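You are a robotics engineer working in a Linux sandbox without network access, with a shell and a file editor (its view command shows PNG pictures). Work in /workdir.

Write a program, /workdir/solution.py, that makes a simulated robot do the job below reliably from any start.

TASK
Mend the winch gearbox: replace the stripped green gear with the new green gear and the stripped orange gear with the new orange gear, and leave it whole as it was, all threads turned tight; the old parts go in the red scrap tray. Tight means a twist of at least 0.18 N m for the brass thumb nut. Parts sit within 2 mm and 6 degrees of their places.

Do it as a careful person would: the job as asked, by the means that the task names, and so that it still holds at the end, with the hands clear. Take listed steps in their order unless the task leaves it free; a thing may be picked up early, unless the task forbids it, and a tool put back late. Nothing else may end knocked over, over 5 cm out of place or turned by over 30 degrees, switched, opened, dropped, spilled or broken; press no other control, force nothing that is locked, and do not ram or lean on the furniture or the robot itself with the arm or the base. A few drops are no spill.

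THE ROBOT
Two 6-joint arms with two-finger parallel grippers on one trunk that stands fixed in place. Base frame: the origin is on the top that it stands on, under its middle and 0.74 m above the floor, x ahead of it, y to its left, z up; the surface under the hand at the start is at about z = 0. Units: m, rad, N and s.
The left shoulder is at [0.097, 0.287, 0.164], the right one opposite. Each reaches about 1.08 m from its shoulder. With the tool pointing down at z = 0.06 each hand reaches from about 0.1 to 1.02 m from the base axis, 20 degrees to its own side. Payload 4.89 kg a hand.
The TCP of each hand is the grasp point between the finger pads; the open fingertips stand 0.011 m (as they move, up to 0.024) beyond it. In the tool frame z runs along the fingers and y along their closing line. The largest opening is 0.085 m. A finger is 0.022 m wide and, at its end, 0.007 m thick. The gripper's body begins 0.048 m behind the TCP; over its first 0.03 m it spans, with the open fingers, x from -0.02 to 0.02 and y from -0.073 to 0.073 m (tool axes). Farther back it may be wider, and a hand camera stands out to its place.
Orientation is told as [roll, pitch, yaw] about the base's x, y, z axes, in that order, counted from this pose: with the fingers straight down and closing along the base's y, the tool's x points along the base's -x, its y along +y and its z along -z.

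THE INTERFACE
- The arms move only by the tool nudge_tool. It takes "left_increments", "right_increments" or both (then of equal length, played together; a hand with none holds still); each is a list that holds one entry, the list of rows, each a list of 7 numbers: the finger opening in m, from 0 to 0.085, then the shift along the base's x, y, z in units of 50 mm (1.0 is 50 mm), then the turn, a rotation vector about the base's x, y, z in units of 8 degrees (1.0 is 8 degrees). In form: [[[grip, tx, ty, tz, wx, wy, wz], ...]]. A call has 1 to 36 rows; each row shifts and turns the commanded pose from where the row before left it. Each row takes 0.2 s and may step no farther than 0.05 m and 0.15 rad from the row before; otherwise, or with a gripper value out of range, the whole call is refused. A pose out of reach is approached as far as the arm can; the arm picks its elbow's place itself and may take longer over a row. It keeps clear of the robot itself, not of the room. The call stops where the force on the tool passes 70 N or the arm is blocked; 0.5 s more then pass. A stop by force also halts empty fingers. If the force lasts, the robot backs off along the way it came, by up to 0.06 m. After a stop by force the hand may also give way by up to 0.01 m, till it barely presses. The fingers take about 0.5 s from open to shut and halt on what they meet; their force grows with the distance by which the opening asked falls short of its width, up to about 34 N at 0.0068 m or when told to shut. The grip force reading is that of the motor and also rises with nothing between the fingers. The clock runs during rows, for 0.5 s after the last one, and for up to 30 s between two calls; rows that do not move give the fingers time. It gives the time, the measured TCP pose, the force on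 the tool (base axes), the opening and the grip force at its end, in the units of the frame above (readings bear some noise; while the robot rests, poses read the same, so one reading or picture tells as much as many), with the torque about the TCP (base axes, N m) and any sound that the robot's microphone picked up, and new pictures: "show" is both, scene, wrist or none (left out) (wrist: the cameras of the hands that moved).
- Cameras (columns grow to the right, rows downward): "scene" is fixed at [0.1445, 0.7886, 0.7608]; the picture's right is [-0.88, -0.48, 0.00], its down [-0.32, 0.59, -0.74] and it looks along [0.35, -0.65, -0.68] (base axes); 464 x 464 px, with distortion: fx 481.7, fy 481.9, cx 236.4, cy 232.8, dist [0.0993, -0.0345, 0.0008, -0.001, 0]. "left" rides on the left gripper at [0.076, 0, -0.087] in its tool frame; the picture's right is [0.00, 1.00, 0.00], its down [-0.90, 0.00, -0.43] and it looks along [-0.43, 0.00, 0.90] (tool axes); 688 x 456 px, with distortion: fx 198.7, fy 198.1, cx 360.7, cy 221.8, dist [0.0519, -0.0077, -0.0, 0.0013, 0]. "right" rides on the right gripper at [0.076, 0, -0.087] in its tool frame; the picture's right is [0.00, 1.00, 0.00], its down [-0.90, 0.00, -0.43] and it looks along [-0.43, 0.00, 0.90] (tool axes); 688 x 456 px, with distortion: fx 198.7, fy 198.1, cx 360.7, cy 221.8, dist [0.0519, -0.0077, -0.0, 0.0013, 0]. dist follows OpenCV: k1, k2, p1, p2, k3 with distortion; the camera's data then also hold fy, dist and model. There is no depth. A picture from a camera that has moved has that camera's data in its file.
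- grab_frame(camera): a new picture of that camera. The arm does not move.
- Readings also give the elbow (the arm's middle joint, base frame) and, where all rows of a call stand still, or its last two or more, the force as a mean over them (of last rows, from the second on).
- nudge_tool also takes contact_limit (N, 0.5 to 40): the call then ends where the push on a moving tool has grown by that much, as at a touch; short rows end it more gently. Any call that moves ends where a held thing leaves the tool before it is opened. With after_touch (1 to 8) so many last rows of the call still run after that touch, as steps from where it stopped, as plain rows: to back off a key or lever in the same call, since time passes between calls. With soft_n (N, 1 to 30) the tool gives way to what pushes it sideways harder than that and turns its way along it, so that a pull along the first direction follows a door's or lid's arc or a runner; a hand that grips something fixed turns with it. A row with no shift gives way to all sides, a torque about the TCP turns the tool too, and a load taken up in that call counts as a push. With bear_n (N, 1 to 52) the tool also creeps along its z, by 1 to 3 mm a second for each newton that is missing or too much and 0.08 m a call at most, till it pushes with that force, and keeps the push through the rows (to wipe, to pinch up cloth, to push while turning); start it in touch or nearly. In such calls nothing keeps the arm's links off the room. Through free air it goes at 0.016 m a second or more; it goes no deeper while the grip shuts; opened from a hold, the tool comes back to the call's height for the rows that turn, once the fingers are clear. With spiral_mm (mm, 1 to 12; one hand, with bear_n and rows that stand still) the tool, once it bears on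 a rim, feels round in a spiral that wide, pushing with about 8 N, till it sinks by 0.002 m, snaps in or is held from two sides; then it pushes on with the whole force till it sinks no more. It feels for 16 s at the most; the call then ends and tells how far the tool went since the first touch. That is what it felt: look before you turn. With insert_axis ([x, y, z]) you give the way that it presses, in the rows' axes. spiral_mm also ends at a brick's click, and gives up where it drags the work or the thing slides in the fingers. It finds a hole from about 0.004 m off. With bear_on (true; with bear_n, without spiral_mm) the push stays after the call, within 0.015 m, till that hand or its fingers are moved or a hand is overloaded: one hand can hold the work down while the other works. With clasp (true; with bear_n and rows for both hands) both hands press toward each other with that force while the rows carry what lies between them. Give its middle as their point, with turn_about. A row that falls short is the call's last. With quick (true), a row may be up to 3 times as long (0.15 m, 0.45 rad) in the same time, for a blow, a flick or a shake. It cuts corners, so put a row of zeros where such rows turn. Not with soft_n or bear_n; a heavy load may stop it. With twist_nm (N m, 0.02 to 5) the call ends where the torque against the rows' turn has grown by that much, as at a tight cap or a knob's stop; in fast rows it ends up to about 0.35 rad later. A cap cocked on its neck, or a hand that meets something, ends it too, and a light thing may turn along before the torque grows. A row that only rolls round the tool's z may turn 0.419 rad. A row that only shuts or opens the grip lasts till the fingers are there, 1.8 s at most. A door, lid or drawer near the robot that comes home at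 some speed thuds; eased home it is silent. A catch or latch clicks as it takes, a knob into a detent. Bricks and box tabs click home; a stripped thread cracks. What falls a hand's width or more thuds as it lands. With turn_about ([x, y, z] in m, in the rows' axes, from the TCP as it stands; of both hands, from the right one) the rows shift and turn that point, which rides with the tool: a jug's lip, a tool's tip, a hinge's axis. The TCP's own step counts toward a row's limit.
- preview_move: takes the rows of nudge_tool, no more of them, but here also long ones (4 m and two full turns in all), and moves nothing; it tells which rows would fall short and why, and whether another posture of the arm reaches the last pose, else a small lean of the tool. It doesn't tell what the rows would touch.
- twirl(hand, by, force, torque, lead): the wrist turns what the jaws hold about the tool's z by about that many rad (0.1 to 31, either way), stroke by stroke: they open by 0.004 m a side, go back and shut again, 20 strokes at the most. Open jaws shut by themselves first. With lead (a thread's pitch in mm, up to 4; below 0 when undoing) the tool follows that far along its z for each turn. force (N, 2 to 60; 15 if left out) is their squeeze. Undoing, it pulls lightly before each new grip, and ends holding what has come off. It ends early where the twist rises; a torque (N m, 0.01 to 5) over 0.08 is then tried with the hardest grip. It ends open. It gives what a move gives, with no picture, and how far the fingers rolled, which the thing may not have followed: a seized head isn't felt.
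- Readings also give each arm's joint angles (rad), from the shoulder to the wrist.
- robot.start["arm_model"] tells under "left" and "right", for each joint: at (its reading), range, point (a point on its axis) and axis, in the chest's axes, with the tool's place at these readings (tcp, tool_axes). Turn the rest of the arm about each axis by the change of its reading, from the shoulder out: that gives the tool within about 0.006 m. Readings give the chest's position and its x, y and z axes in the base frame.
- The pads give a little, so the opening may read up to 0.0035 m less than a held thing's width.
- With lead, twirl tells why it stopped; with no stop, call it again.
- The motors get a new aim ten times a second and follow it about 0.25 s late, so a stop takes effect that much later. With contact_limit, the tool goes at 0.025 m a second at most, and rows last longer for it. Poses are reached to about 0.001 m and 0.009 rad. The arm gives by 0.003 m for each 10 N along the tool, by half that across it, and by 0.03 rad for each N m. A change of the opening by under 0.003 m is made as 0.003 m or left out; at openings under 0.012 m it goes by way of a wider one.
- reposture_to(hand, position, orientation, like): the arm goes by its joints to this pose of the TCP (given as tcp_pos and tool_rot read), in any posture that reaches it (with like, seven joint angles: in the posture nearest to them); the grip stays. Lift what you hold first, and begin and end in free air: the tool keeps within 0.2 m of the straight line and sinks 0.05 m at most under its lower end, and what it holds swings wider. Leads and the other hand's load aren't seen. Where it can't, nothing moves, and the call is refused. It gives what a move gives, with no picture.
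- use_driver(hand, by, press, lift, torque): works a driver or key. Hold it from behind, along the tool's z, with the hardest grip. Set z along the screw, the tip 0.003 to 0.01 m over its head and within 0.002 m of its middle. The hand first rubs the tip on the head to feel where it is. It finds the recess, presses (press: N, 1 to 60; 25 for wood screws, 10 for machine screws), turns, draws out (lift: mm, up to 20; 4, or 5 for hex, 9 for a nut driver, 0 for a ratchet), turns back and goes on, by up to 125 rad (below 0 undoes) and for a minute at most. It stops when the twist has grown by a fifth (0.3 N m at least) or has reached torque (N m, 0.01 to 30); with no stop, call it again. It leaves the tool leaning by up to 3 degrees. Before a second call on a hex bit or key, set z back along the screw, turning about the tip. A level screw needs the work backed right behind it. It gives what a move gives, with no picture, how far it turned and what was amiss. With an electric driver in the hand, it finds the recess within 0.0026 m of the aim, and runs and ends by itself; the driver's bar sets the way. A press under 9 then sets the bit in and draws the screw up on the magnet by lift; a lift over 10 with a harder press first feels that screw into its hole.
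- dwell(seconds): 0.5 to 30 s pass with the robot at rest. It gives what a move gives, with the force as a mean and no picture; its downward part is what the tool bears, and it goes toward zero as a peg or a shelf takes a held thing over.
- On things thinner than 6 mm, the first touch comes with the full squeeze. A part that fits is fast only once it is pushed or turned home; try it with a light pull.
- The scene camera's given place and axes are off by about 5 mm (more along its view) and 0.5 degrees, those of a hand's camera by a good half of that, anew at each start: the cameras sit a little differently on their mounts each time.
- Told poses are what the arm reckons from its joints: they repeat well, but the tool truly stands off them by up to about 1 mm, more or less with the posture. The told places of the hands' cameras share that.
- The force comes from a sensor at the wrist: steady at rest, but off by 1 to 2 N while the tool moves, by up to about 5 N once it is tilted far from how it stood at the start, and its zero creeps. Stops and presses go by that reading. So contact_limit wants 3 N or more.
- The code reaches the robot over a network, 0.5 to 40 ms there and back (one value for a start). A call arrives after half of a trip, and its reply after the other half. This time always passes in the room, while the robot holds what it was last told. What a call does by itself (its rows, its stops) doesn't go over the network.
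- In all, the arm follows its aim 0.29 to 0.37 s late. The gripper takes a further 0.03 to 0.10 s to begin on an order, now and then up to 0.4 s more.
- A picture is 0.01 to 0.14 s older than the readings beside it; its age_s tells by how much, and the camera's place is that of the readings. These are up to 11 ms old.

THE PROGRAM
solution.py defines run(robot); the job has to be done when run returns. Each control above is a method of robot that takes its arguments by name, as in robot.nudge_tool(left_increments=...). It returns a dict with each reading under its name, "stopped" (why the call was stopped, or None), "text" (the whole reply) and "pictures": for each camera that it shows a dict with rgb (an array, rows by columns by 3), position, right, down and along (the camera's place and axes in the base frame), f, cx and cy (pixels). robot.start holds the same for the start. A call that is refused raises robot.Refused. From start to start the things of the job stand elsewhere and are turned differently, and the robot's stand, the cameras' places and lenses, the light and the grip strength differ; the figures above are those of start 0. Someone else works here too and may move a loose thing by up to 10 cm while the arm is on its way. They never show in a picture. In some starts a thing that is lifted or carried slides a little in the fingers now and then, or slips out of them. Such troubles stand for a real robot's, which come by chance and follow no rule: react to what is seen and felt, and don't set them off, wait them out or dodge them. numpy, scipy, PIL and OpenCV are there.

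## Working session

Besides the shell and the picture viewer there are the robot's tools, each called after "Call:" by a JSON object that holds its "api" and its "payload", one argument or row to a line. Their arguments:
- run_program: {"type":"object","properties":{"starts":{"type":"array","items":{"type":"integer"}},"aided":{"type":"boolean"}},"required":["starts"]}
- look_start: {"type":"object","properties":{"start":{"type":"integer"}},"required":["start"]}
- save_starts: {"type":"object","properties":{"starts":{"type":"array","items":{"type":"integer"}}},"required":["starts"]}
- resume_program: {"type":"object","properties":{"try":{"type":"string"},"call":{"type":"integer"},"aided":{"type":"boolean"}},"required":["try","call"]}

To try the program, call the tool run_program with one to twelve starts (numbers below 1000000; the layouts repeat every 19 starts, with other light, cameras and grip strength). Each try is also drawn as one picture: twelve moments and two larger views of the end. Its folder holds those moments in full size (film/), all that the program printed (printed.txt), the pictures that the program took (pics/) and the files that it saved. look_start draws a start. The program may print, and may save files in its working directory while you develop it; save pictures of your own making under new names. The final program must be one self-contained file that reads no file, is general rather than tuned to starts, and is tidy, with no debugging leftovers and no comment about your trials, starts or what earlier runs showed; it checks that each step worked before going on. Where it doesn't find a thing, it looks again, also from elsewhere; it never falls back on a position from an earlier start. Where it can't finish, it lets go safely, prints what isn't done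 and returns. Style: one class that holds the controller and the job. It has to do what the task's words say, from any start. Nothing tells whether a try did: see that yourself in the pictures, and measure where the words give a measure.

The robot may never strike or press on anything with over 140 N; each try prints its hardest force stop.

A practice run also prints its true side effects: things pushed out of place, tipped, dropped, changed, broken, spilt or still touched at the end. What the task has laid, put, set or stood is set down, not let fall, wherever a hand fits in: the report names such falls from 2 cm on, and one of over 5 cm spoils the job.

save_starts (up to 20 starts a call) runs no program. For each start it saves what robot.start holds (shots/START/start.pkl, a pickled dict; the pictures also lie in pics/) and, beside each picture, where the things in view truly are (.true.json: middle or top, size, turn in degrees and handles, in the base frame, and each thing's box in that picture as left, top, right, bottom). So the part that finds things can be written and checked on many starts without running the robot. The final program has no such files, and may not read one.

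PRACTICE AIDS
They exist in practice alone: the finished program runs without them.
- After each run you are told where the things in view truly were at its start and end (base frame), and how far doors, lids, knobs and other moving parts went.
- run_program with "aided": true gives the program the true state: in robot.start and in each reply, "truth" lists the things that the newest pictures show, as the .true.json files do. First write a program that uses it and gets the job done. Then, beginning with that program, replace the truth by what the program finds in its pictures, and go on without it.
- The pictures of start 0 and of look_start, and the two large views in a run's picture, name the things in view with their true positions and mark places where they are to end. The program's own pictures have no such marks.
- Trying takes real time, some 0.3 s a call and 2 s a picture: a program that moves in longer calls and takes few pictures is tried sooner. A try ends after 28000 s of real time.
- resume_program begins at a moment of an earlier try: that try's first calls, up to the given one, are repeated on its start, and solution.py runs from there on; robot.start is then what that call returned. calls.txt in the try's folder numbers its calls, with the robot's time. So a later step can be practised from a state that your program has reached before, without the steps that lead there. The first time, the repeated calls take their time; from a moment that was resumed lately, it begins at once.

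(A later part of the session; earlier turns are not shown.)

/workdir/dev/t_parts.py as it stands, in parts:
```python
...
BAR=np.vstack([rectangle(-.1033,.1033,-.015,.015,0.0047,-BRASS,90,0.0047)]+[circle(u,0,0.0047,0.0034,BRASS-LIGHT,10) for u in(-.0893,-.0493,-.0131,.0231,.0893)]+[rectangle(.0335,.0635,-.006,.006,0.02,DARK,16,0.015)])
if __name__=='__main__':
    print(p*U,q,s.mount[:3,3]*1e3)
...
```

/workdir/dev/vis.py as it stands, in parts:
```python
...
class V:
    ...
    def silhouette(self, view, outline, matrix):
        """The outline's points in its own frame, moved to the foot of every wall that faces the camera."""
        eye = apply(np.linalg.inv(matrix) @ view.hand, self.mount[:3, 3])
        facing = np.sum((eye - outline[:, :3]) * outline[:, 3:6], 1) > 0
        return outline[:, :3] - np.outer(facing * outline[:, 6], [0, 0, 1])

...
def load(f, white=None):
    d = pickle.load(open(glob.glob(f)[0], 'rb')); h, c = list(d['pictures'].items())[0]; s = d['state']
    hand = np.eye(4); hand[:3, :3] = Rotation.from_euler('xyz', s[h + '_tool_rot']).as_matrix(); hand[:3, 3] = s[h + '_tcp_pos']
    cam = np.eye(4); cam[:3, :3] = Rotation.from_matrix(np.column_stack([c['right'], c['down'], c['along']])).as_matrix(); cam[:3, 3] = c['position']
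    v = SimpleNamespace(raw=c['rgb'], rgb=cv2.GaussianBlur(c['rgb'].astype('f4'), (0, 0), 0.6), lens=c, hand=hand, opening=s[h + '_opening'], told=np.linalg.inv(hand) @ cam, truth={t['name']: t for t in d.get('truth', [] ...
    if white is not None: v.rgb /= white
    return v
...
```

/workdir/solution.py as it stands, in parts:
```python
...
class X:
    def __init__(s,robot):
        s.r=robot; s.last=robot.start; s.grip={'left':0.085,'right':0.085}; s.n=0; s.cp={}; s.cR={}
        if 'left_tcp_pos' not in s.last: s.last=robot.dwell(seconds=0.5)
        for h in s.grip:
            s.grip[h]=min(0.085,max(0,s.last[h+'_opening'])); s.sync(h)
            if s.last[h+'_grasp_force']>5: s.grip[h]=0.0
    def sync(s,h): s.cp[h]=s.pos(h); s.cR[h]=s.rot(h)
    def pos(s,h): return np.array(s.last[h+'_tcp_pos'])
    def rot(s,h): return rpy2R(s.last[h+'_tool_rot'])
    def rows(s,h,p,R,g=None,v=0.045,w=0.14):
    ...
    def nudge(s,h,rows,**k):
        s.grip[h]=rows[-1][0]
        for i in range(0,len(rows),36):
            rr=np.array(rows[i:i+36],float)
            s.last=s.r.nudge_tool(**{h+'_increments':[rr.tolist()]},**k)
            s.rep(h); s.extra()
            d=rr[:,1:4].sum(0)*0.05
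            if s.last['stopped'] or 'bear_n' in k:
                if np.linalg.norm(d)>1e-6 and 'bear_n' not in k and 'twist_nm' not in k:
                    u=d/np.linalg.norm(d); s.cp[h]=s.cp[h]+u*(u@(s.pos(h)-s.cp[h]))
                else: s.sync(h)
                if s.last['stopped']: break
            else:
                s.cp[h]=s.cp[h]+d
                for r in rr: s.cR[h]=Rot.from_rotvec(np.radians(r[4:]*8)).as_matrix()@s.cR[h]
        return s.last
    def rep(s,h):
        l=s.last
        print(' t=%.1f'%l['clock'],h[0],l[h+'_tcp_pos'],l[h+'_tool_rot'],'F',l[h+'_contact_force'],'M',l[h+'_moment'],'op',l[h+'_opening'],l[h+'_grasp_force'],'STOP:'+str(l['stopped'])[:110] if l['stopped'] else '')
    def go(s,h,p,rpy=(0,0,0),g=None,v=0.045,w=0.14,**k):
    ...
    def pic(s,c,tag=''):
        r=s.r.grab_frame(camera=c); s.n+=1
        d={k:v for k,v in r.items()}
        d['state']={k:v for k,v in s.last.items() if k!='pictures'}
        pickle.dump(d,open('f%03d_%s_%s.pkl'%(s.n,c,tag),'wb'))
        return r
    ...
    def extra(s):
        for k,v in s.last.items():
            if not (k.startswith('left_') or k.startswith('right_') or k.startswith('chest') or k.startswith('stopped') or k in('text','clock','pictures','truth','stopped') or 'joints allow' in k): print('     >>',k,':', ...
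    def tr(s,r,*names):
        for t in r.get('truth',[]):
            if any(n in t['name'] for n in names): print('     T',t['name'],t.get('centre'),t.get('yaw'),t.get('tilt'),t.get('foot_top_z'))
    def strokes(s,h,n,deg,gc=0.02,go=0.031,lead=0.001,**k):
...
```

```bash
cd /workdir; cut -c1-200 runs/007_start0/printed.txt | sed -n '18,48p;62,135p'; echo; cut -c1-200 runs/008_start0/printed.txt
```

```text
 t=275.0 r [0.3296, 0.0711, 0.1316] [-0.002, -0.004, 1.571] F [-0.2, -0.8, -1.0] M [0.12, -0.03, -0.02] op 0.0128 33.7 
     T orange gear [0.426, 0.102, 0.013] 177.0 0 [0.0, 0.025]
     T stripped orange gear [0.333, 0.072, 0.103] -90.0 0 [0.09, 0.115]
 t=276.9 r [0.3303, -0.1702, 0.1348] [-0.002, -0.005, 1.571] F [-0.1, 0.2, -0.3] M [-0.03, -0.01, -0.01] op 0.0128 33.5 
 t=278.2 r [0.3294, -0.1705, 0.0699] [-0.002, -0.004, 1.571] F [0.3, -0.4, -0.1] M [0.06, 0.04, 0.0] op 0.0128 34.0 
 t=280.4 r [0.3303, -0.1702, 0.0456] [-0.003, -0.005, 1.571] F [0.1, -1.1, 0.7] M [0.19, -0.04, -0.01] op 0.0128 33.7 STOP:stopped in row 9 (right hand): the force on the tool changed by as much as wa
 t=281.5 r [0.3302, -0.1702, 0.0455] [-0.002, -0.005, 1.571] F [0.0, -1.1, -0.3] M [0.15, 0.0, -0.01] op 0.05 0.0 
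 t=282.6 r [0.3305, -0.1704, 0.1353] [-0.005, -0.005, 1.571] F [0.1, -0.1, -0.6] M [0.02, 0.02, -0.03] op 0.05 0.0 
     T orange gear [0.426, 0.102, 0.013] 177.0 0 [0.0, 0.025]
     T stripped orange gear [0.333, -0.17, 0.017] -90.0 0 [0.004, 0.029]
 t=284.6 r [0.3303, 0.108, 0.1198] [-0.003, 0.003, 1.571] F [-0.4, -0.1, -0.5] M [0.02, -0.08, -0.01] op 0.0299 0.1 
 t=286.3 r [0.3303, 0.1076, 0.0736] [-0.003, -0.002, 1.571] F [-0.2, -0.2, -0.2] M [0.03, -0.04, 0.0] op 0.0299 0.1 
 t=287.6 r [0.3298, 0.1075, 0.0739] [-0.003, -0.002, 1.571] F [-2.2, -0.7, 0.4] M [0.09, 0.06, 0.0] op 0.0128 34.0 
     T green gear [0.217, 0.138, 0.017] -49.0 0 [0.0, 0.034]
     T stripped green gear [0.333, 0.108, 0.048] -90.0 0 [0.031, 0.065]
 t=290.3 r [0.3299, 0.1075, 0.1239] [-0.003, -0.002, 1.571] F [0.7, -0.4, -0.5] M [0.05, 0.1, -0.03] op 0.0128 33.5 
     T green gear [0.217, 0.138, 0.017] -49.0 0 [0.0, 0.034]
     T stripped green gear [0.333, 0.108, 0.098] -90.0 0 [0.081, 0.115]
 t=292.6 r [0.3299, -0.2353, 0.1348] [-0.003, -0.002, 1.571] F [0.1, -0.5, -0.4] M [0.06, 0.02, -0.02] op 0.0128 33.6 
 t=293.8 r [0.3302, -0.2354, 0.0696] [-0.003, -0.002, 1.571] F [0.4, -0.5, -0.4] M [0.08, 0.05, 0.01] op 0.0128 34.0 
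 t=295.8 r [0.3302, -0.2353, 0.0503] [-0.003, -0.002, 1.571] F [-0.5, -0.1, -0.3] M [0.01, -0.07, -0.01] op 0.0133 33.2 STOP:stopped in row 7 (right hand): the force on the tool changed by as much as 
 t=296.9 r [0.3302, -0.2353, 0.0503] [-0.003, -0.002, 1.571] F [-0.2, -0.3, -0.2] M [0.05, -0.05, -0.01] op 0.05 0.0 
 t=297.9 r [0.3302, -0.2357, 0.136] [-0.007, -0.002, 1.571] F [0.0, -0.5, -0.8] M [0.06, 0.0, -0.02] op 0.05 0.1 
     T green gear [0.217, 0.138, 0.017] -49.0 0 [0.0, 0.034]
     T stripped green gear [0.351, -0.225, 0.019] 166.0 126 [-0.018, 0.056]
 t=300.6 r [0.3299, 0.149, 0.11] [-0.004, 0.002, 1.571] F [0.3, -0.6, -0.3] M [0.09, 0.02, -0.01] op 0.05 0.2 
 t=303.6 r [0.3302, 0.0837, 0.1098] [0.0, 0.0, 0.002] F [-0.3, -0.2, 0.3] M [0.03, -0.03, 0.0] op 0.05 0.1 
 t=305.3 r [0.2702, 0.0838, 0.1103] [-0.005, -0.7, 0.005] F [-0.7, -0.8, -0.7] M [0.12, -0.17, 0.08] op 0.05 0.2 
 t=307.0 r [0.3302, 0.0837, 0.1304] [-0.002, 0.0, 0.003] F [-0.3, 0.0, -0.7] M [0.0, -0.03, -0.01] op 0.05 0.1 
 t=310.1 r [0.2174, 0.1378, 0.1351] [-0.005, 0.003, 1.578] F [0.1, -0.9, 0.2] M [0.15, 0.0, -0.02] op 0.0452 0.1 
 t=311.2 r [0.2177, 0.1376, 0.0727] [-0.004, 0.003, 1.576] F [0.1, -0.6, -0.4] M [0.09, 0.02, 0.0] op 0.0452 0.0 
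     T stripped green gear [0.351, -0.225, 0.019] 166.0 126 [-0.018, 0.056]
 t=320.3 r [0.3302, 0.1075, 0.1132] [0.002, -0.002, 1.609] F [-1.1, 1.3, 0.4] M [0.23, 0.18, -0.01] op 0.0133 34.1 
 t=321.4 r [0.3299, 0.1076, 0.1111] [0.002, -0.002, 1.644] F [-1.4, 2.6, 1.1] M [0.18, 0.07, 0.0] op 0.0133 33.9 
 t=322.4 r [0.33, 0.1077, 0.1095] [0.002, -0.002, 1.681] F [-2.0, 2.4, 0.0] M [0.23, 0.01, -0.01] op 0.0133 33.8 
 t=323.5 r [0.3299, 0.1078, 0.1069] [0.001, -0.003, 1.714] F [-1.9, 1.5, 1.1] M [0.21, 0.1, 0.0] op 0.0133 33.7 
 t=324.6 r [0.3301, 0.1078, 0.1055] [0.002, -0.002, 1.75] F [-2.2, 1.6, 0.6] M [0.18, 0.1, -0.01] op 0.0133 33.9 
 t=325.6 r [0.3299, 0.1076, 0.1031] [0.003, -0.007, 1.781] F [-1.9, 1.6, -0.1] M [0.13, 0.06, 0.0] op 0.0133 33.6 
 t=326.7 r [0.3299, 0.1075, 0.1005] [0.0, -0.007, 1.819] F [-1.8, 1.3, 1.0] M [0.22, 0.04, 0.0] op 0.0133 34.0 
 t=327.8 r [0.3296, 0.1076, 0.0989] [0.0, -0.007, 1.855] F [-1.3, 2.6, 0.5] M [0.09, 0.11, -0.01] op 0.0133 34.0 
 t=328.8 r [0.3299, 0.1076, 0.0961] [0.0, -0.007, 1.89] F [-1.6, 2.2, 1.9] M [0.13, 0.05, -0.01] op 0.0133 33.6 
 t=329.9 r [0.3297, 0.1079, 0.095] [0.0, -0.005, 1.923] F [-1.7, 1.9, 0.6] M [0.17, 0.0, -0.01] op 0.0133 33.7 
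     T green gear [0.33, 0.108, 0.069] -27.0 1 [0.052, 0.087]
     T stripped green gear [0.351, -0.225, 0.019] 166.0 126 [-0.018, 0.056]
 t=331.0 r [0.3301, 0.1074, 0.0947] [-0.002, 0.004, 1.925] F [-0.1, -0.2, 0.6] M [0.03, -0.01, -0.01] op 0.0452 0.1 
 t=332.2 r [0.3303, 0.1071, 0.1344] [-0.005, 0.002, 1.576] F [1.2, -0.6, 0.1] M [0.09, 0.18, -0.02] op 0.0452 0.1 
     T green gear [0.33, 0.108, 0.048] -32.0 0 [0.031, 0.065]
     T stripped green gear [0.351, -0.225, 0.019] 166.0 126 [-0.018, 0.056]
 t=333.5 r [0.4267, 0.1014, 0.1349] [-0.002, 0.002, 1.567] F [-0.8, -0.9, -0.3] M [0.13, -0.11, -0.02] op 0.0452 0.1 
 t=334.6 r [0.4271, 0.1014, 0.0704] [-0.003, 0.002, 1.567] F [0.0, -0.8, 0.1] M [0.13, 0.01, 0.0] op 0.0452 0.1 
     T orange gear [0.426, 0.102, 0.013] 177.0 0 [0.0, 0.025]
     T stripped orange gear [0.333, -0.17, 0.017] -90.0 0 [0.004, 0.029]
 t=336.1 r [0.427, 0.1015, 0.041] [-0.003, 0.002, 1.567] F [0.4, -0.3, 0.0] M [0.05, 0.07, 0.0] op 0.0452 0.1 
 t=337.1 r [0.427, 0.1015, 0.0412] [-0.003, 0.002, 1.567] F [-0.4, -0.3, 0.0] M [0.04, -0.05, 0.0] op 0.0133 34.4 
     T orange gear [0.428, 0.102, 0.013] 178.0 0 [0.0, 0.025]
     T stripped orange gear [0.333, -0.17, 0.017] -90.0 0 [0.004, 0.029]
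 t=338.6 r [0.4267, 0.101, 0.1343] [-0.003, 0.002, 1.567] F [-0.5, -1.4, 0.0] M [0.21, -0.08, -0.03] op 0.0133 33.7 
 t=339.9 r [0.3303, 0.071, 0.1343] [-0.005, 0.002, 1.567] F [0.4, -0.1, -0.6] M [0.03, 0.08, -0.01] op 0.0133 33.9 
 t=340.9 r [0.3305, 0.0712, 0.1165] [-0.003, 0.002, 1.567] F [0.3, -0.6, -0.3] M [0.1, 0.05, 0.0] op 0.0133 33.9 
     T orange gear [0.331, 0.072, 0.088] 178.0 0 [0.075, 0.1]
     T stripped orange gear [0.333, -0.17, 0.017] -90.0 0 [0.004, 0.029]
 t=342.4 r [0.3298, 0.0712, 0.1132] [-0.003, 0.002, 1.567] F [-0.2, -0.7, -0.1] M [0.12, 0.11, -0.01] op 0.0133 33.7 STOP:stopped in row 4 (right hand): the force on the tool changed by as much as was
     T orange gear [0.33, 0.072, 0.084] 178.0 0 [0.072, 0.097]
     T stripped orange gear [0.333, -0.17, 0.017] -90.0 0 [0.004, 0.029]
 t=343.5 r [0.33, 0.0713, 0.111] [-0.003, 0.002, 1.602] F [0.0, -0.2, -0.4] M [0.04, -0.01, -0.01] op 0.0133 33.0 
 t=344.5 r [0.3299, 0.0714, 0.1081] [-0.002, 0.002, 1.636] F [-0.3, -0.4, -0.7] M [0.04, -0.01, -0.01] op 0.0133 34.1 
 t=345.6 r [0.3299, 0.0714, 0.1039] [-0.002, 0.002, 1.674] F [-0.6, -1.3, 0.0] M [0.16, -0.06, -0.01] op 0.0133 33.8 
 t=346.7 r [0.33, 0.0714, 0.1015] [-0.002, 0.002, 1.709] F [0.1, -1.1, 0.8] M [0.16, 0.0, -0.02] op 0.0133 34.0 
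 t=347.7 r [0.3298, 0.0713, 0.0997] [-0.002, 0.002, 1.744] F [0.1, -0.6, 0.0] M [0.09, 0.0, -0.01] op 0.0133 34.1 
 t=348.8 r [0.33, 0.0712, 0.0971] [0.0, 0.002, 1.779] F [-2.6, 0.1, -0.3] M [-0.02, 0.04, -0.01] op 0.0133 34.2 
 t=349.9 r [0.3298, 0.0713, 0.0939] [-0.007, 0.0, 1.815] F [-1.5, -0.7, -0.3] M [0.12, -0.1, -0.01] op 0.0133 34.3 
 t=350.9 r [0.3301, 0.0711, 0.0907] [-0.005, 0.0, 1.85] F [-0.4, -0.1, 0.0] M [0.03, -0.05, -0.01] op 0.0133 33.7 
 t=352.0 r [0.33, 0.0711, 0.0884] [-0.005, 0.0, 1.883] F [-0.2, -0.8, -0.6] M [0.12, -0.03, -0.02] op 0.0133 33.6 
 t=353.0 r [0.3303, 0.0715, 0.0855] [-0.002, 0.0, 1.918] F [-2.2, -1.2, -0.2] M [0.04, 0.09, -0.02] op 0.0133 33.9 
     T orange gear [0.33, 0.072, 0.057] -162.0 0 [0.044, 0.069]
     T stripped orange gear [0.333, -0.17, 0.017] -90.0 0 [0.004, 0.029]
 t=354.1 r [0.3303, 0.0715, 0.0846] [-0.002, 0.0, 1.918] F [0.2, -0.4, -0.5] M [0.06, 0.03, 0.0] op 0.0452 0.0 
 t=355.4 r [0.3297, 0.0709, 0.1347] [0.004, 0.002, 1.574] F [-0.2, -0.4, -0.3] M [0.05, -0.04, -0.04] op 0.0452 0.2 
     T orange gear [0.33, 0.072, 0.053] -161.0 0 [0.04, 0.065]
     T stripped orange gear [0.333, -0.17, 0.017] -90.0 0 [0.004, 0.029]
 t=357.3 r [0.2008, -0.1006, 0.1339] [-0.002, 0.003, 1.576] F [0.2, -0.5, 0.4] M [0.07, 0.03, -0.02] op 0.0452 0.0 
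 t=358.4 r [0.2004, -0.1004, 0.062] [-0.002, 0.005, 1.576] F [-0.2, -0.5, -0.7] M [0.08, -0.04, -0.01] op 0.0452 0.1 
     T blue gear [0.2, -0.1, 0.008] -90.0 0 [0.0, 0.016]
 t=359.6 r [0.2005, -0.1005, 0.032] [-0.002, 0.005, 1.576] F [-0.4, -0.5, 0.5] M [0.08, -0.05, -0.01] op 0.0452 0.0 
 t=360.7 r [0.2005, -0.1005, 0.0321] [-0.004, 0.005, 1.576] F [-0.3, -0.8, 0.1] M [0.12, -0.05, -0.01] op 0.0287 33.2 
     T blue gear [0.201, -0.1, 0.008] -90.0 0 [0.0, 0.016]
 t=362.2 r [0.2002, -0.101, 0.1343] [-0.004, 0.005, 1.576] F [-0.1, -0.9, -0.1] M [0.15, -0.02, -0.04] op 0.0287 33.9 
 t=364.0 r [0.3299, 0.0351, 0.1338] [-0.004, 0.005, 1.576] F [-0.4, -0.2, -0.3] M [0.02, -0.06, -0.02] op 0.0287 33.5 
 t=365.3 r [0.3297, 0.035, 0.1074] [-0.004, 0.005, 1.576] F [-0.1, -0.6, -0.1] M [0.09, -0.02, -0.02] op 0.0287 33.9 
     T blue gear [0.33, 0.035, 0.084] -90.0 0 [0.075, 0.092]
 t=368.3 r [0.3299, 0.035, 0.0879] [-0.004, 0.005, 1.576] F [0.0, -0.6, -0.6] M [-0.01, 0.04, -0.01] op 0.0287 33.6 STOP:stopped in row 13 (right hand): the force on the tool changed by as much as was
     T blue gear [0.33, 0.035, 0.064] -90.0 2 [0.055, 0.073]
 t=369.4 r [0.3297, 0.035, 0.0857] [-0.002, 0.005, 1.604] F [-1.1, -1.0, -0.4] M [0.13, -0.06, 0.02] op 0.0287 33.5 
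 t=370.5 r [0.3296, 0.0349, 0.0824] [-0.002, 0.005, 1.641] F [-0.2, -0.3, -0.6] M [0.05, -0.03, -0.01] op 0.0287 33.5 
 t=371.6 r [0.3297, 0.0349, 0.081] [-0.002, 0.007, 1.676] F [-1.6, -0.8, 3.9] M [0.01, -0.11, -0.02] op 0.0287 34.2 
 t=372.6 r [0.3298, 0.035, 0.081] [-0.002, 0.007, 1.71] F [-1.1, -1.2, 2.1] M [0.11, -0.09, -0.02] op 0.0287 33.9 
 t=373.7 r [0.3298, 0.0351, 0.081] [-0.001, 0.009, 1.744] F [-1.0, -1.4, 4.7] M [0.05, 0.01, -0.02] op 0.0287 33.5 
 t=374.7 r [0.33, 0.0351, 0.081] [-0.001, 0.005, 1.782] F [-1.1, -1.3, 5.1] M [0.01, 0.0, -0.05] op 0.0287 33.5 
 t=375.8 r [0.3301, 0.0351, 0.081] [-0.002, 0.007, 1.815] F [-1.3, -1.6, 5.2] M [0.05, -0.06, -0.09] op 0.0287 33.9 
 t=376.9 r [0.33, 0.0351, 0.0809] [-0.005, 0.009, 1.843] F [-1.8, -1.2, 4.7] M [0.02, -0.07, -0.24] op 0.0287 34.0 
 t=377.9 r [0.3301, 0.035, 0.0809] [-0.002, 0.0, 1.875] F [-2.1, -1.5, 5.1] M [0.07, -0.13, -0.39] op 0.0292 33.6 
 t=379.0 r [0.33, 0.0349, 0.0808] [-0.005, 0.0, 1.902] F [-2.0, -2.1, 4.6] M [0.05, 0.0, -0.45] op 0.0292 33.7 
     T blue gear [0.331, 0.035, 0.057] -75.0 1 [0.048, 0.066]
 t=380.5 r [0.33, 0.0349, 0.0808] [-0.005, 0.0, 1.899] F [-0.4, -0.4, -0.3] M [0.05, -0.05, -0.02] op 0.0452 0.1 
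 t=381.8 r [0.3292, 0.0359, 0.1336] [0.002, 0.0, 1.59] F [0.2, -0.6, -0.3] M [0.09, 0.03, -0.02] op 0.0452 0.0 

     T stripped green gear [0.333, 0.108, 0.098] -90.0 0 [0.081, 0.115]
 t=292.6 r [0.3298, -0.2353, 0.1349] [-0.003, -0.002, 1.571] F [0.1, -0.5, -0.4] M [0.05, 0.01, -0.02] op 0.0128 34.6 
     T stripped green gear [0.333, -0.222, 0.115] -93.0 84 [0.088, 0.143]
 t=293.8 r [0.3305, -0.2353, 0.07] [-0.003, -0.002, 1.571] F [0.7, -0.6, -0.7] M [0.08, 0.11, 0.01] op 0.0128 33.7 
     T stripped green gear [0.333, -0.222, 0.05] -92.0 84 [0.023, 0.078]
 t=295.9 r [0.3309, -0.2351, 0.0502] [-0.003, -0.002, 1.571] F [0.0, -0.9, -0.3] M [0.12, 0.0, -0.02] op 0.0128 33.6 STOP:stopped in row 7 (right hand): the force on the tool changed by as much as was
     T stripped green gear [0.334, -0.222, 0.031] -125.0 88 [0.004, 0.058]
 t=297.0 r [0.3309, -0.2351, 0.0503] [-0.003, -0.002, 1.571] F [0.1, -0.7, -0.1] M [0.11, 0.01, -0.01] op 0.05 0.1 
     T stripped green gear [0.344, -0.231, 0.02] 127.0 126 [-0.012, 0.052]
 t=298.1 r [0.3302, -0.235, 0.1358] [-0.007, -0.002, 1.569] F [-0.5, 0.2, -0.8] M [-0.03, -0.06, -0.02] op 0.05 0.1 
     T stripped green gear [0.349, -0.227, 0.019] 155.0 126 [-0.018, 0.055]
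```

```bash
mkdir -p /workdir/dev && cd /workdir && cat > dev/main.py <<'EOF'
"""Mends the winch gearbox: takes it apart, scraps the stripped gears, fits the new ones and builds it up again.

The left hand does the job by its own camera, which it first calibrates on the gearbox. The right hand only
fetches parts that lie too close to the left arm's foot.

A pose is [x, y, z, tilt about x, tilt about y, spin]. A part's origin is the middle of its underside. A hand's
x points away from its camera, its y along the closing line and its z up the fingers. The gearbox's origin is on
the table under the middle of the bar, with x toward the motor's end.

InterruptedError means that a step went wrong and may be tried again, RuntimeError that the job cannot go on.
"""
from types import SimpleNamespace

import cv2
import numpy as np
from scipy.optimize import least_squares
from scipy.spatial.transform import Rotation


def frame(pose):
    """The 4x4 matrix of a pose."""
    matrix = np.eye(4)
    matrix[:3, :3] = (Rotation.from_rotvec([pose[3], pose[4], 0]) * Rotation.from_rotvec([0, 0, pose[5]])).as_matrix()
    matrix[:3, 3] = pose[:3]
    return matrix


def pose_of(matrix):
    """The pose of a 4x4 matrix."""
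    axis = np.cross([0, 0, 1], matrix[:3, 2])
    tilt = axis * np.arctan2(np.linalg.norm(axis), matrix[2, 2]) / max(np.linalg.norm(axis), 1e-12)
    level = Rotation.from_rotvec(-tilt).as_matrix() @ matrix[:3, :3]
    return np.r_[matrix[:3, 3], tilt[:2], np.arctan2(level[1, 0], level[0, 0])]


def at(x=0.0, y=0.0, z=0.0, spin=0.0):
    """An upright pose, or a change of pose."""
    return np.array([x, y, z, 0.0, 0.0, spin])


def apply(matrix, points):
    return np.asarray(points) @ matrix[:3, :3].T + matrix[:3, 3]


def distance(a, b):
    """The distance between two poses or points, seen from above."""
    return np.hypot(a[0] - b[0], a[1] - b[1])


def grid(xs, ys, z=0.0):
    return np.stack(np.broadcast_arrays(np.asarray(xs)[:, None], np.asarray(ys), z), -1)


def edge(corners, tint, count, wall=0.0):
    """Outline rows (point, outward normal, height of the wall below, tint) along a line with the face on its left."""
    corners = np.asarray(corners, float)
    lengths = np.r_[0, np.cumsum(np.linalg.norm(np.diff(corners, axis=0), axis=1))]
    along = (np.arange(count) + 0.5) / count * lengths[-1]
    points = np.column_stack([np.interp(along, lengths, corners[:, k]) for k in range(3)])
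    normals = np.cross(np.diff(corners, axis=0)[np.searchsorted(lengths, along) - 1], [0, 0, 1])
    normals /= np.linalg.norm(normals, axis=1, keepdims=True)
    return np.column_stack([points, normals, np.full(count, wall), np.tile(tint, (count, 1))])


def circle(x, y, z, radius, tint, count, wall=0.0):
    reach = radius / np.cos(np.pi / count)
    corners = [[x + reach * np.cos(a), y + reach * np.sin(a), z] for a in np.linspace(0, 2 * np.pi, count + 1)]
    return edge(corners, tint, count, wall)


def rectangle(x0, x1, y0, y1, z, tint, count, wall=0.0):
    return edge([[x0, y0, z], [x1, y0, z], [x1, y1, z], [x0, y1, z], [x0, y0, z]], tint, count, wall)


def gear_outline(tint, height):
    tooth = [(-0.334, 0.0214), (-0.142, 0.0253), (0.142, 0.0253), (0.334, 0.0214)]
    corners = [[r * np.cos((k + share) * TOOTH_ANGLE), r * np.sin((k + share) * TOOTH_ANGLE), 0.008]
               for k in range(24) for share, r in tooth]
    return np.vstack([edge(corners + corners[:1], tint, 240), circle(0, 0, height, 0.0033, -tint, 12)])


# The robot.
SIDES = {"left": 1, "right": -1}
FEET = {"left": np.array([0.06, 0.42]), "right": np.array([0.06, -0.42])}
FOOT_ROOM = 0.275
WRIST_OFFSET = 0.134
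WIDE_OPEN = 0.085
LOOKOUTS = [at(0.33, 0.0, 0.42), at(0.30, 0.15, 0.42, -0.8), at(0.30, -0.15, 0.42, 0.8), at(0.42, 0.0, 0.42)]
TABLE = grid(np.arange(0.03, 0.66, 0.002), np.arange(-0.6, 0.6, 0.002))

# Tints weigh red, green and blue so that a face comes out brighter than what lies around it.
LIGHT = np.array([1.0, 1.0, 1.0]) / 3
DARK = np.array([-1.0, 0.0, 0.0])
RED = np.array([0.7, -0.7, 0.0])
GREEN = np.array([-0.72, 1.0, -0.28])
ORANGE = np.array([1.0, -0.5, -0.5])
BLUE = np.array([-0.6, -0.3, 0.6])
BRASS = np.array([0.0, 1.0, -1.0])

# The ranges of log(red / green) and log(blue / green), counted from the table's own colour.
COLOURS = {
    "wood": ((-0.12, 0.12), (-0.16, 0.16)),
    "green": ((-9.0, -0.38), (-9.0, 0.25)),
    "orange": ((0.22, 1.0), (-9.0, -0.18)),
    "blue": ((-9.0, -0.35), (0.62, 9.0)),
    "brass": ((-0.15, 0.18), (-9.0, -0.16)),
    "steel": ((-0.33, -0.08), (0.2, 0.55)),
}

# The gearbox and its parts.
TOOTH_ANGLE = 2 * np.pi / 24
STUD, GREEN_SHAFT, ORANGE_SHAFT, BLUE_SHAFT = 0.0893, 0.0231, -0.0131, -0.0493
PLATE_MIDDLE = at(y=0.012)
PLATE = np.vstack([rectangle(-0.1172, 0.1172, -0.0398, 0.0637, 0.008, DARK, 120, 0.008)]
                  + [circle(x, y, 0.0094, 0.004, LIGHT, 8) for x in (-0.1074, 0.1074) for y in (-0.03, 0.054)])
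CLOSED_TOP = np.vstack([circle(x, 0, 0.086, 0.0122, BRASS, 28, 0.0101) for x in (-STUD, STUD)]
                       + [circle(x, 0, 0.086, 0.0032, -LIGHT, 10) for x in (-STUD, STUD)]
                       + [edge([[-s * 0.075, -s * 0.0149, 0.0706], [s * 0.075, -s * 0.0149, 0.0706]], -BRASS, 24, 0.0046)
                          for s in (-1, 1)])
NUT = np.vstack([circle(0, 0, 0.015, 0.0122, BRASS, 36, 0.0101), circle(0, 0, 0.015, 0.0032, -LIGHT, 16)])
BAR = np.vstack([rectangle(-0.1033, 0.1033, -0.0149, 0.0149, 0.0045, -BRASS, 90, 0.0045),
                 rectangle(0.0325, 0.0631, -0.006, 0.006, 0.02, DARK, 20, 0.015)]
                + [circle(x, 0, 0.0045, 0.0036, BRASS - LIGHT, 10)
                   for x in (-STUD, BLUE_SHAFT, ORANGE_SHAFT, GREEN_SHAFT, STUD)])
THREAD_TOP = 0.077
STROKE = np.radians(84)
STROKE_RISE = 0.001 * STROKE / (2 * np.pi)
ENOUGH_TWIST, WANTED_TWIST = 0.20, 0.25

# The scrap tray, and the leaflet that leans back from its origin, the middle of its lower edge.
TRAY_HALF, TRAY_RIM, TRAY_FLOOR = np.array([0.085, 0.06]), 0.03, 0.004
TRAY = rectangle(-TRAY_HALF[0], TRAY_HALF[0], -TRAY_HALF[1], TRAY_HALF[1], TRAY_RIM, RED, 48, TRAY_RIM)
LEAFLET_HALF, LEAFLET_TOP, LEAFLET_LEAN = 0.21, 0.265, 0.51
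LEAFLET = edge([[z * LEAFLET_LEAN, s * LEAFLET_HALF, z] for s, z in ((1, 0.1), (1, 0), (-1, 0), (-1, 0.1))], -BRASS, 36)


def new_part(name, kind, colour, outline, half, height, width, hold, seat, pin_top, sound=True):
    """half and height give its size, width and hold the opening and the hand's pose on it, seat its place in the gearbox."""
    return SimpleNamespace(name=name, kind=kind, colour=colour, outline=outline, half=np.array(half), height=height,
                           width=width, hold=hold, seat=seat, pin_top=pin_top, sound=sound, pose=None, grasp=None)


def new_gear(name, colour, sound=True):
    tint, height, width, hold, shaft, foot = {
        "green": (GREEN, 0.034, 0.013, 0.0425, GREEN_SHAFT, 0.031),
        "orange": (ORANGE, 0.025, 0.013, 0.0415, ORANGE_SHAFT, 0.040),
        "blue": (BLUE, 0.016, 0.029, 0.0325, BLUE_SHAFT, 0.049),
    }[colour]
    return new_part(name, "gear", colour, gear_outline(tint, height), (0.0255, 0.0255), height, width, at(z=hold),
                    at(shaft, 0, foot, np.pi), 0.074, sound)


def new_nut(name, stud):
    return new_part(name, "nut", "brass", NUT, (0.0125, 0.0125), 0.015, 0.025, at(z=0.0265),
                    at(stud, 0, 0.071, np.pi), 0.084)


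def new_bar(name):
    return new_part(name, "bar", "steel", BAR, (0.1033, 0.015), 0.02, 0.012, at(0.0478, 0, 0.0315), at(z=0.066), 0.084)


def finger_tip(opening):
    """The fingertips' z in the hand."""
    return -np.interp(opening, [0.025, 0.052, 0.085], [0.0237, 0.0205, 0.0107])


class GearboxMender:
    def __init__(self, robot):
        self.robot, self.reading = robot, robot.start
        self.hand = self.aim = self.grip = self.held = None
        self.eyes, self.overview = {}, None
        self.gearbox = self.tray = self.leaflet = None
        self.taken_spots, self.taken_slots = [], []
        self.nuts = [new_nut("the first nut", STUD), new_nut("the second nut", -STUD)]
        self.bar = new_bar("the bearing bar")
        self.blue = new_gear("the blue gear", "blue")
        self.old_gears = [new_gear(f"the stripped {colour} gear", colour, sound=False) for colour in ("orange", "green")]
        self.new_gears = [new_gear(f"the new {colour} gear", colour) for colour in ("green", "orange")]
        self.parts = [*self.nuts, self.bar, self.blue, *self.old_gears, *self.new_gears]

    # ---- Moving the working hand ----

    def read(self, name):
        return np.asarray(self.reading[f"{self.hand}_{name}"])

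    def unwound(self, pose):
        """The same pose of the hand, with its spin counted within the wrist's range."""
        x, y = pose[:2] - FEET[self.hand]
        middle = np.arctan2(y, x) + SIDES[self.hand] * np.arcsin(min(WRIST_OFFSET / np.hypot(x, y), 1))
        return np.r_[pose[:5], middle + (pose[5] - middle + np.pi) % (2 * np.pi) - np.pi]

    def tool(self):
        """The hand's measured pose."""
        matrix = frame(at(*self.read("tcp_pos")))
        matrix[:3, :3] = Rotation.from_euler("xyz", self.read("tool_rot")).as_matrix()
        return self.unwound(pose_of(matrix))

    def rows(self, waypoints, step, turn):
        """The increments that lead from the present aim through (pose, opening) waypoints."""
        rows, here = [], self.aim
        for pose, grip in waypoints:
            count = int(max(np.linalg.norm((pose - here)[:3]) / step, np.linalg.norm((pose - here)[3:]) / turn)) + 1
            frames = [frame(between) for between in np.linspace(here, pose, count + 1)]
            for a, b in zip(frames, frames[1:]):
                turned = Rotation.from_matrix(b[:3, :3] @ a[:3, :3].T).as_rotvec(degrees=True)
                rows.append(np.r_[grip, (b[:3, 3] - a[:3, 3]) / 0.05, turned / 8].tolist())
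            here = pose
        return rows

    def play(self, waypoints, step=0.04, turn=0.13, **options):
        """Goes through (pose, opening) waypoints and tells whether the move was stopped."""
        rows = self.rows(waypoints, step, turn)
        for first in range(0, len(rows), 36):
            self.reading = self.robot.nudge_tool(**{f"{self.hand}_increments": [rows[first:first + 36]]}, **options)
            if self.reading["stopped"]:
                break
        stopped = self.reading["stopped"] or ""
        goal, self.grip = waypoints[-1]
        miss = self.tool() - goal
        if stopped or "bear_n" in options or np.linalg.norm(miss[:3]) > 0.003 or np.linalg.norm(miss[3:]) > 0.03:
            self.aim = goal + miss
        else:
            self.aim = goal + at(*miss[:3] / 2)
        if self.held and ("left the tool" in stopped or self.read("opening") < self.held.width - 0.005):
            part, self.held = self.held, None
            part.pose = self.carried(part) * [1, 1, 0, 0, 0, 1]
            raise InterruptedError(f"{part.name} slipped out of the fingers")
        return bool(stopped)

    def move(self, *poses, **options):
        return self.play([(pose, self.grip) for pose in poses], **options)

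    def set_grip(self, opening):
        self.play([(self.aim, opening)])

    def touch(self, rise, force=5):
        """Goes straight up or down, slowly, and tells whether that met resistance."""
        return self.move(self.aim + at(z=rise), step=0.003, contact_limit=force)

    def settle(self, goal):
        """Sinks onto a pose in short steps that take up the joints' play."""
        for above in (0.006, 0.004, 0.002, 0.0):
            miss = (self.tool() - self.aim) * [1, 1, 0, 0, 0, 1]
            self.move(goal + at(z=above) - miss)

    def take_hand(self, hand):
        self.hand = hand
        self.aim, self.grip = self.tool(), WIDE_OPEN

    def swing(self):
        """The way of the working arm round its own foot, from beside the work to where it is out of the other's way."""
        angles = SIDES[self.hand] * np.radians([0, 35, 70, 105, 140])
        return [at(*FEET[self.hand] + 0.36 * np.array([np.cos(angle), np.sin(angle)]), z, angle)
                for angle, z in zip(angles, np.linspace(0.42, 0.6, len(angles)))]

    def change_to(self, hand):
        """Swings the working arm away and the other one in."""
        self.travel(self.swing()[0], WIDE_OPEN)
        blocked = self.move(*self.swing()[1:])
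        self.take_hand(hand)
        if blocked or self.move(*self.swing()[-2::-1]):
            raise RuntimeError("an arm is blocked")
        if hand not in self.eyes:
            self.calibrate(self.first_look())

    # ---- Keeping clear of things ----

    def ground(self, points, margin, without=None):
        """The height of what is known to stand within a margin of each point."""
        blocks = [(frame(part.pose), part.half, part.pose[2] + part.height)
                  for part in self.parts if part.pose is not None and part is not self.held and part is not without]
        if self.gearbox is not None:
            blocks += [(self.gearbox @ frame(PLATE_MIDDLE), (0.118, 0.052), 0.04), (self.gearbox, (0.1, 0.012), 0.085)]
        if self.tray is not None:
            blocks.append((frame(self.tray), TRAY_HALF, TRAY_RIM))
        heights = np.zeros(points.shape[:-1])
        for matrix, half, top in blocks:
            inside = np.all(np.abs(apply(np.linalg.inv(matrix), points)[..., :2]) < np.add(half, margin), -1)
            heights = np.maximum(heights, inside * top)
        if self.leaflet is not None:
            local = apply(np.linalg.inv(self.leaflet), points)
            face = np.clip((local[..., 0] + margin) / LEAFLET_LEAN, 0, LEAFLET_TOP)
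            heights = np.maximum(heights, (np.abs(local[..., 1]) < LEAFLET_HALF + margin) * face)
        return heights

    @staticmethod
    def footprint(part):
        xs, ys = (np.linspace(-half, half, int(half / 0.008) + 2) for half in part.half)
        return grid(xs, ys).reshape(-1, 3)

    def clearance(self, pose, opening, margin, load=None, without=None):
        """How far the hand at a pose, with its load, stays above the things below it."""
        tip, half = finger_tip(opening), opening / 2
        corners = [(0.011, half + 0.007, tip), (0.014, half + 0.02, 0.01), (0.02, half + 0.035, 0.03),
                   (0.02, 0.075, 0.048), (0.045, 0.045, 0.08), (0.07, 0.07, 0.2)]
        points = [(a * x, b * y, z) for x, y, z in corners for a in (-1, 1) for b in (-1, 1)]
        points += [(0, 0, tip), (-0.06, 0, 0.065), (-0.1, -0.025, 0.07), (-0.1, 0.025, 0.07)]
        if load:
            points = np.vstack([points, apply(frame(load.grasp), self.footprint(load))])
        points = apply(frame(pose), points)
        return np.min(points[:, 2] - self.ground(points, margin, without))

    def route(self, goal, opening):
        """Poses that lead to the goal round the arm's foot and over all that stands in the way."""
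        count = int(max(distance(self.aim, goal) / 0.025, abs(goal[5] - self.aim[5]) / 0.12)) + 2
        path = np.linspace(self.aim, goal, count)
        outward = path[1:-1, :2] - FEET[self.hand]
        path[1:-1, :2] += outward * np.maximum(FOOT_ROOM / np.linalg.norm(outward, axis=1, keepdims=True) - 1, 0)
        if distance(self.aim, goal) > 0.005 or count > 2:
            width = self.held.width if self.held else opening
            lowest = path[:, 2] + [0.015 - self.clearance(pose, width, 0.015, self.held) for pose in path]
            slope = 0.025 * np.abs(np.subtract.outer(np.arange(count), np.arange(count)))
            path[:, 2] = np.maximum(path[:, 2], np.max(lowest - slope, axis=1))
        return [np.r_[self.aim[:2], path[0, 2], self.aim[3:]], *path[1:], goal]

    def travel(self, goal, opening=None):
        goal = self.unwound(goal)
        opening = self.grip if opening is None else opening
        first, *rest = self.route(goal, opening)
        stopped = self.play([(first, self.grip)] + [(pose, opening) for pose in rest])
        if stopped or np.linalg.norm((self.tool() - goal)[:3]) > 0.01:
            raise InterruptedError("the hand did not get to where it was sent")

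    def reachable(self, goal):
        if distance(goal, FEET[self.hand]) < FOOT_ROOM:
            return False
        goal = self.unwound(goal)
        way = self.route(goal + at(z=0.04), self.grip)
        rows = self.rows([(pose, self.grip) for pose in way[::len(way) // 30 + 1] + [goal]], 1.0, 1.0)
        return "every row is in reach" in self.robot.preview_move(**{f"{self.hand}_increments": [rows]})

    # ---- Seeing ----

    def look(self):
        """A picture of the working hand's camera, its colours counted from the table's."""
        self.move(self.aim)
        picture = self.robot.grab_frame(camera=self.hand)["pictures"][self.hand]
        view = SimpleNamespace(rgb=cv2.GaussianBlur(picture["rgb"].astype(np.float32), (0, 0), 0.6), lens=picture,
                               hand=frame(self.tool()), opening=self.read("opening"), eye=self.eyes.get(self.hand))
        if view.eye is None:
            camera = frame(at(*picture["position"]))
            axes = np.column_stack([picture["right"], picture["down"], picture["along"]])
            camera[:3, :3] = Rotation.from_matrix(axes).as_matrix()
            view.eye = self.eyes[self.hand] = SimpleNamespace(mount=np.linalg.inv(view.hand) @ camera)
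            view.eye.white = np.median(self.sample(view, self.project(view, TABLE[30:200:4, 100:500:4])), axis=(0, 1))
        view.rgb /= view.eye.white
        return view

    @staticmethod
    def project(view, points, mount=None):
        camera = view.hand @ (view.eye.mount if mount is None else mount)
        local = (points - camera[:3, 3]) @ camera[:3, :3]
        depth = np.maximum(local[..., 2], 1e-3)
        x, y = local[..., 0] / depth, local[..., 1] / depth
        r2 = np.minimum(x * x + y * y, 6.0)
        k1, k2, p1, p2, k3 = view.lens["dist"]
        radial = 1 + r2 * (k1 + r2 * (k2 + r2 * k3))
        u = x * radial + 2 * p1 * x * y + p2 * (r2 + 2 * x * x)
        v = y * radial + p1 * (r2 + 2 * y * y) + 2 * p2 * x * y
        return np.stack([view.lens["f"] * u + view.lens["cx"], view.lens["fy"] * v + view.lens["cy"]], -1)

    @staticmethod
    def sample(view, pixels):
        return cv2.remap(view.rgb, pixels.astype(np.float32), None, cv2.INTER_LINEAR, borderMode=cv2.BORDER_REPLICATE)

    def visible(self, view, points):
        """Which points lie inside the picture and not behind the gripper."""
        pixels = self.project(view, points)
        seen = np.all((pixels > 3) & (pixels < np.array(view.rgb.shape[1::-1]) - 4), -1)
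        eye = view.eye.mount[:3, 3]
        ray = apply(np.linalg.inv(view.hand), points) - eye
        for side in (-0.012, 0.012):
            share = (side - eye[0]) / np.maximum(ray[..., 0], 1e-6)
            y = np.abs(eye[1] + share * ray[..., 1]) - view.opening / 2
            z = eye[2] + share * ray[..., 2] - finger_tip(view.opening)
            finger = (z > -0.002) & (y > -0.001) & (y < 0.012 + 1.1 * z)
            seen &= (share > 1) | ~(finger | (z > 0.055))
        return seen

    def shows(self, view, points, colour):
        """Which points of a grid are seen in a colour, leaving out what is printed on the leaflet."""
        red, green, blue = np.moveaxis(np.log(self.sample(view, self.project(view, points)) + 0.04), -1, 0)
        seen = self.visible(view, points)
        for ratio, (low, high) in zip((red - green, blue - green), COLOURS[colour]):
            seen &= (low < ratio) & (ratio < high)
        local = np.linalg.inv(self.leaflet)
        eye, ends = apply(local @ view.hand, view.eye.mount[:3, 3]), apply(local, points)
        before, behind = eye @ [-1, 0, LEAFLET_LEAN], ends @ [1, 0, -LEAFLET_LEAN] + 0.005
        crossing = eye[1] + (ends[..., 1] - eye[1]) * before / np.maximum(before + behind, 1e-6)
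        return seen & ~((behind > 0) & (np.abs(crossing) < LEAFLET_HALF + 0.005))

    @staticmethod
    def silhouette(view, outline, matrix):
        """The outline's points in its own frame, moved to the foot of every wall that faces the camera."""
        eye = apply(np.linalg.inv(matrix) @ view.hand, view.eye.mount[:3, 3])
        facing = np.sum((eye - outline[:, :3]) * outline[:, 3:6], 1) > 0
        return outline[:, :3] - np.outer(facing * outline[:, 6], [0, 0, 1])

    def scan(self, view, outline, poses, reach, step, parent=np.eye(4)):
        """Shifts the outline about each pose; gives the best share of it that lies on edges of its tint, and where."""
        axes = [np.arange(-int(r / step), int(r / step) + 1) * step for r in reach]
        shifts = np.stack(np.meshgrid(*axes), -1).reshape(-1, 3)
        best = (-np.inf, None)
        for pose in poses:
            matrix = parent @ frame(pose)
            points = apply(matrix, self.silhouette(view, outline, matrix)) + (shifts @ parent[:3, :3].T)[:, None]
            across = step * outline[:, 3:6] @ matrix[:3, :3].T
            inside, outside = (self.sample(view, self.project(view, points + side * across)) for side in (-1, 1))
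            votes = np.clip(np.sum((inside - outside) * outline[:, 7:], -1) / 0.15, -1, 1)
            seen = self.visible(view, points)
            scores = np.sum(votes * seen, 1) / np.maximum(seen.sum(1), 0.4 * len(outline))
            if scores.max() > best[0]:
                best = (scores.max(), pose + at(*shifts[scores.argmax()]))
        return best

    def edges(self, view, outline, matrix, reach):
        """The outline's points that have an edge of their tint within some pixels, with its normal and its place."""
        local = self.silhouette(view, outline, matrix)
        points = apply(matrix, local)
        pixels = self.project(view, points)
        outward = outline[:, 3:6] @ matrix[:3, :3].T
        along = self.project(view, points + 1e-4 * np.cross(matrix[:3, 2], outward)) - pixels
        normals = along[:, ::-1] * [1, -1] / np.linalg.norm(along, axis=1, keepdims=True)
        normals *= np.sign(np.sum(normals * (self.project(view, points + 1e-4 * outward) - pixels), 1))[:, None]
        offsets = np.arange(-reach - 1, reach + 1.01, 0.5)
        profile = self.sample(view, pixels[:, None] + offsets[:, None] * normals[:, None])
        drop = profile[:, :-2] - profile[:, 2:]
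        strength = np.linalg.norm(drop, axis=2)
        left, middle, right = strength[:, :-2], strength[:, 1:-1], strength[:, 2:]
        tinted = np.sum(drop[:, 1:-1] * outline[:, None, 7:], 2) > 0.008
        usable = (middle > left) & (middle >= right) & (middle > 0.03) & tinted
        offsets = offsets[2:-2] + 0.25 * (right - left) / np.maximum(2 * middle - left - right, 1e-9)
        merit = usable * np.sqrt(middle) * np.exp(-0.5 * (offsets / reach) ** 2)
        rows, best = np.arange(len(points)), merit.argmax(1)
        keep = usable[rows, best] & self.visible(view, points)
        return local[keep], normals[keep], (pixels + offsets[rows, best, None] * normals)[keep]

    def fit(self, views, outline, pose, slack, parent=np.eye(4), mount_slack=np.zeros(6), reaches=(3, 2, 1.5)):
        """Draws the outline onto the views' edges; gives the share of it that matches them, and its pose.

        The slacks tell how far the pose and the camera's mount may be off; a mount with slack is corrected too.
        """
        eye, slack = views[0].eye, np.r_[slack, mount_slack]
        free, first_mount = slack > 0, eye.mount

        def unpack(values):
            change = np.zeros(12)
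            change[free] = values * slack[free]
            return pose + change[:6], first_mount @ frame(change[6:])

        def misses(values):
            tried, mount = unpack(values)
            matrix = parent @ frame(tried)
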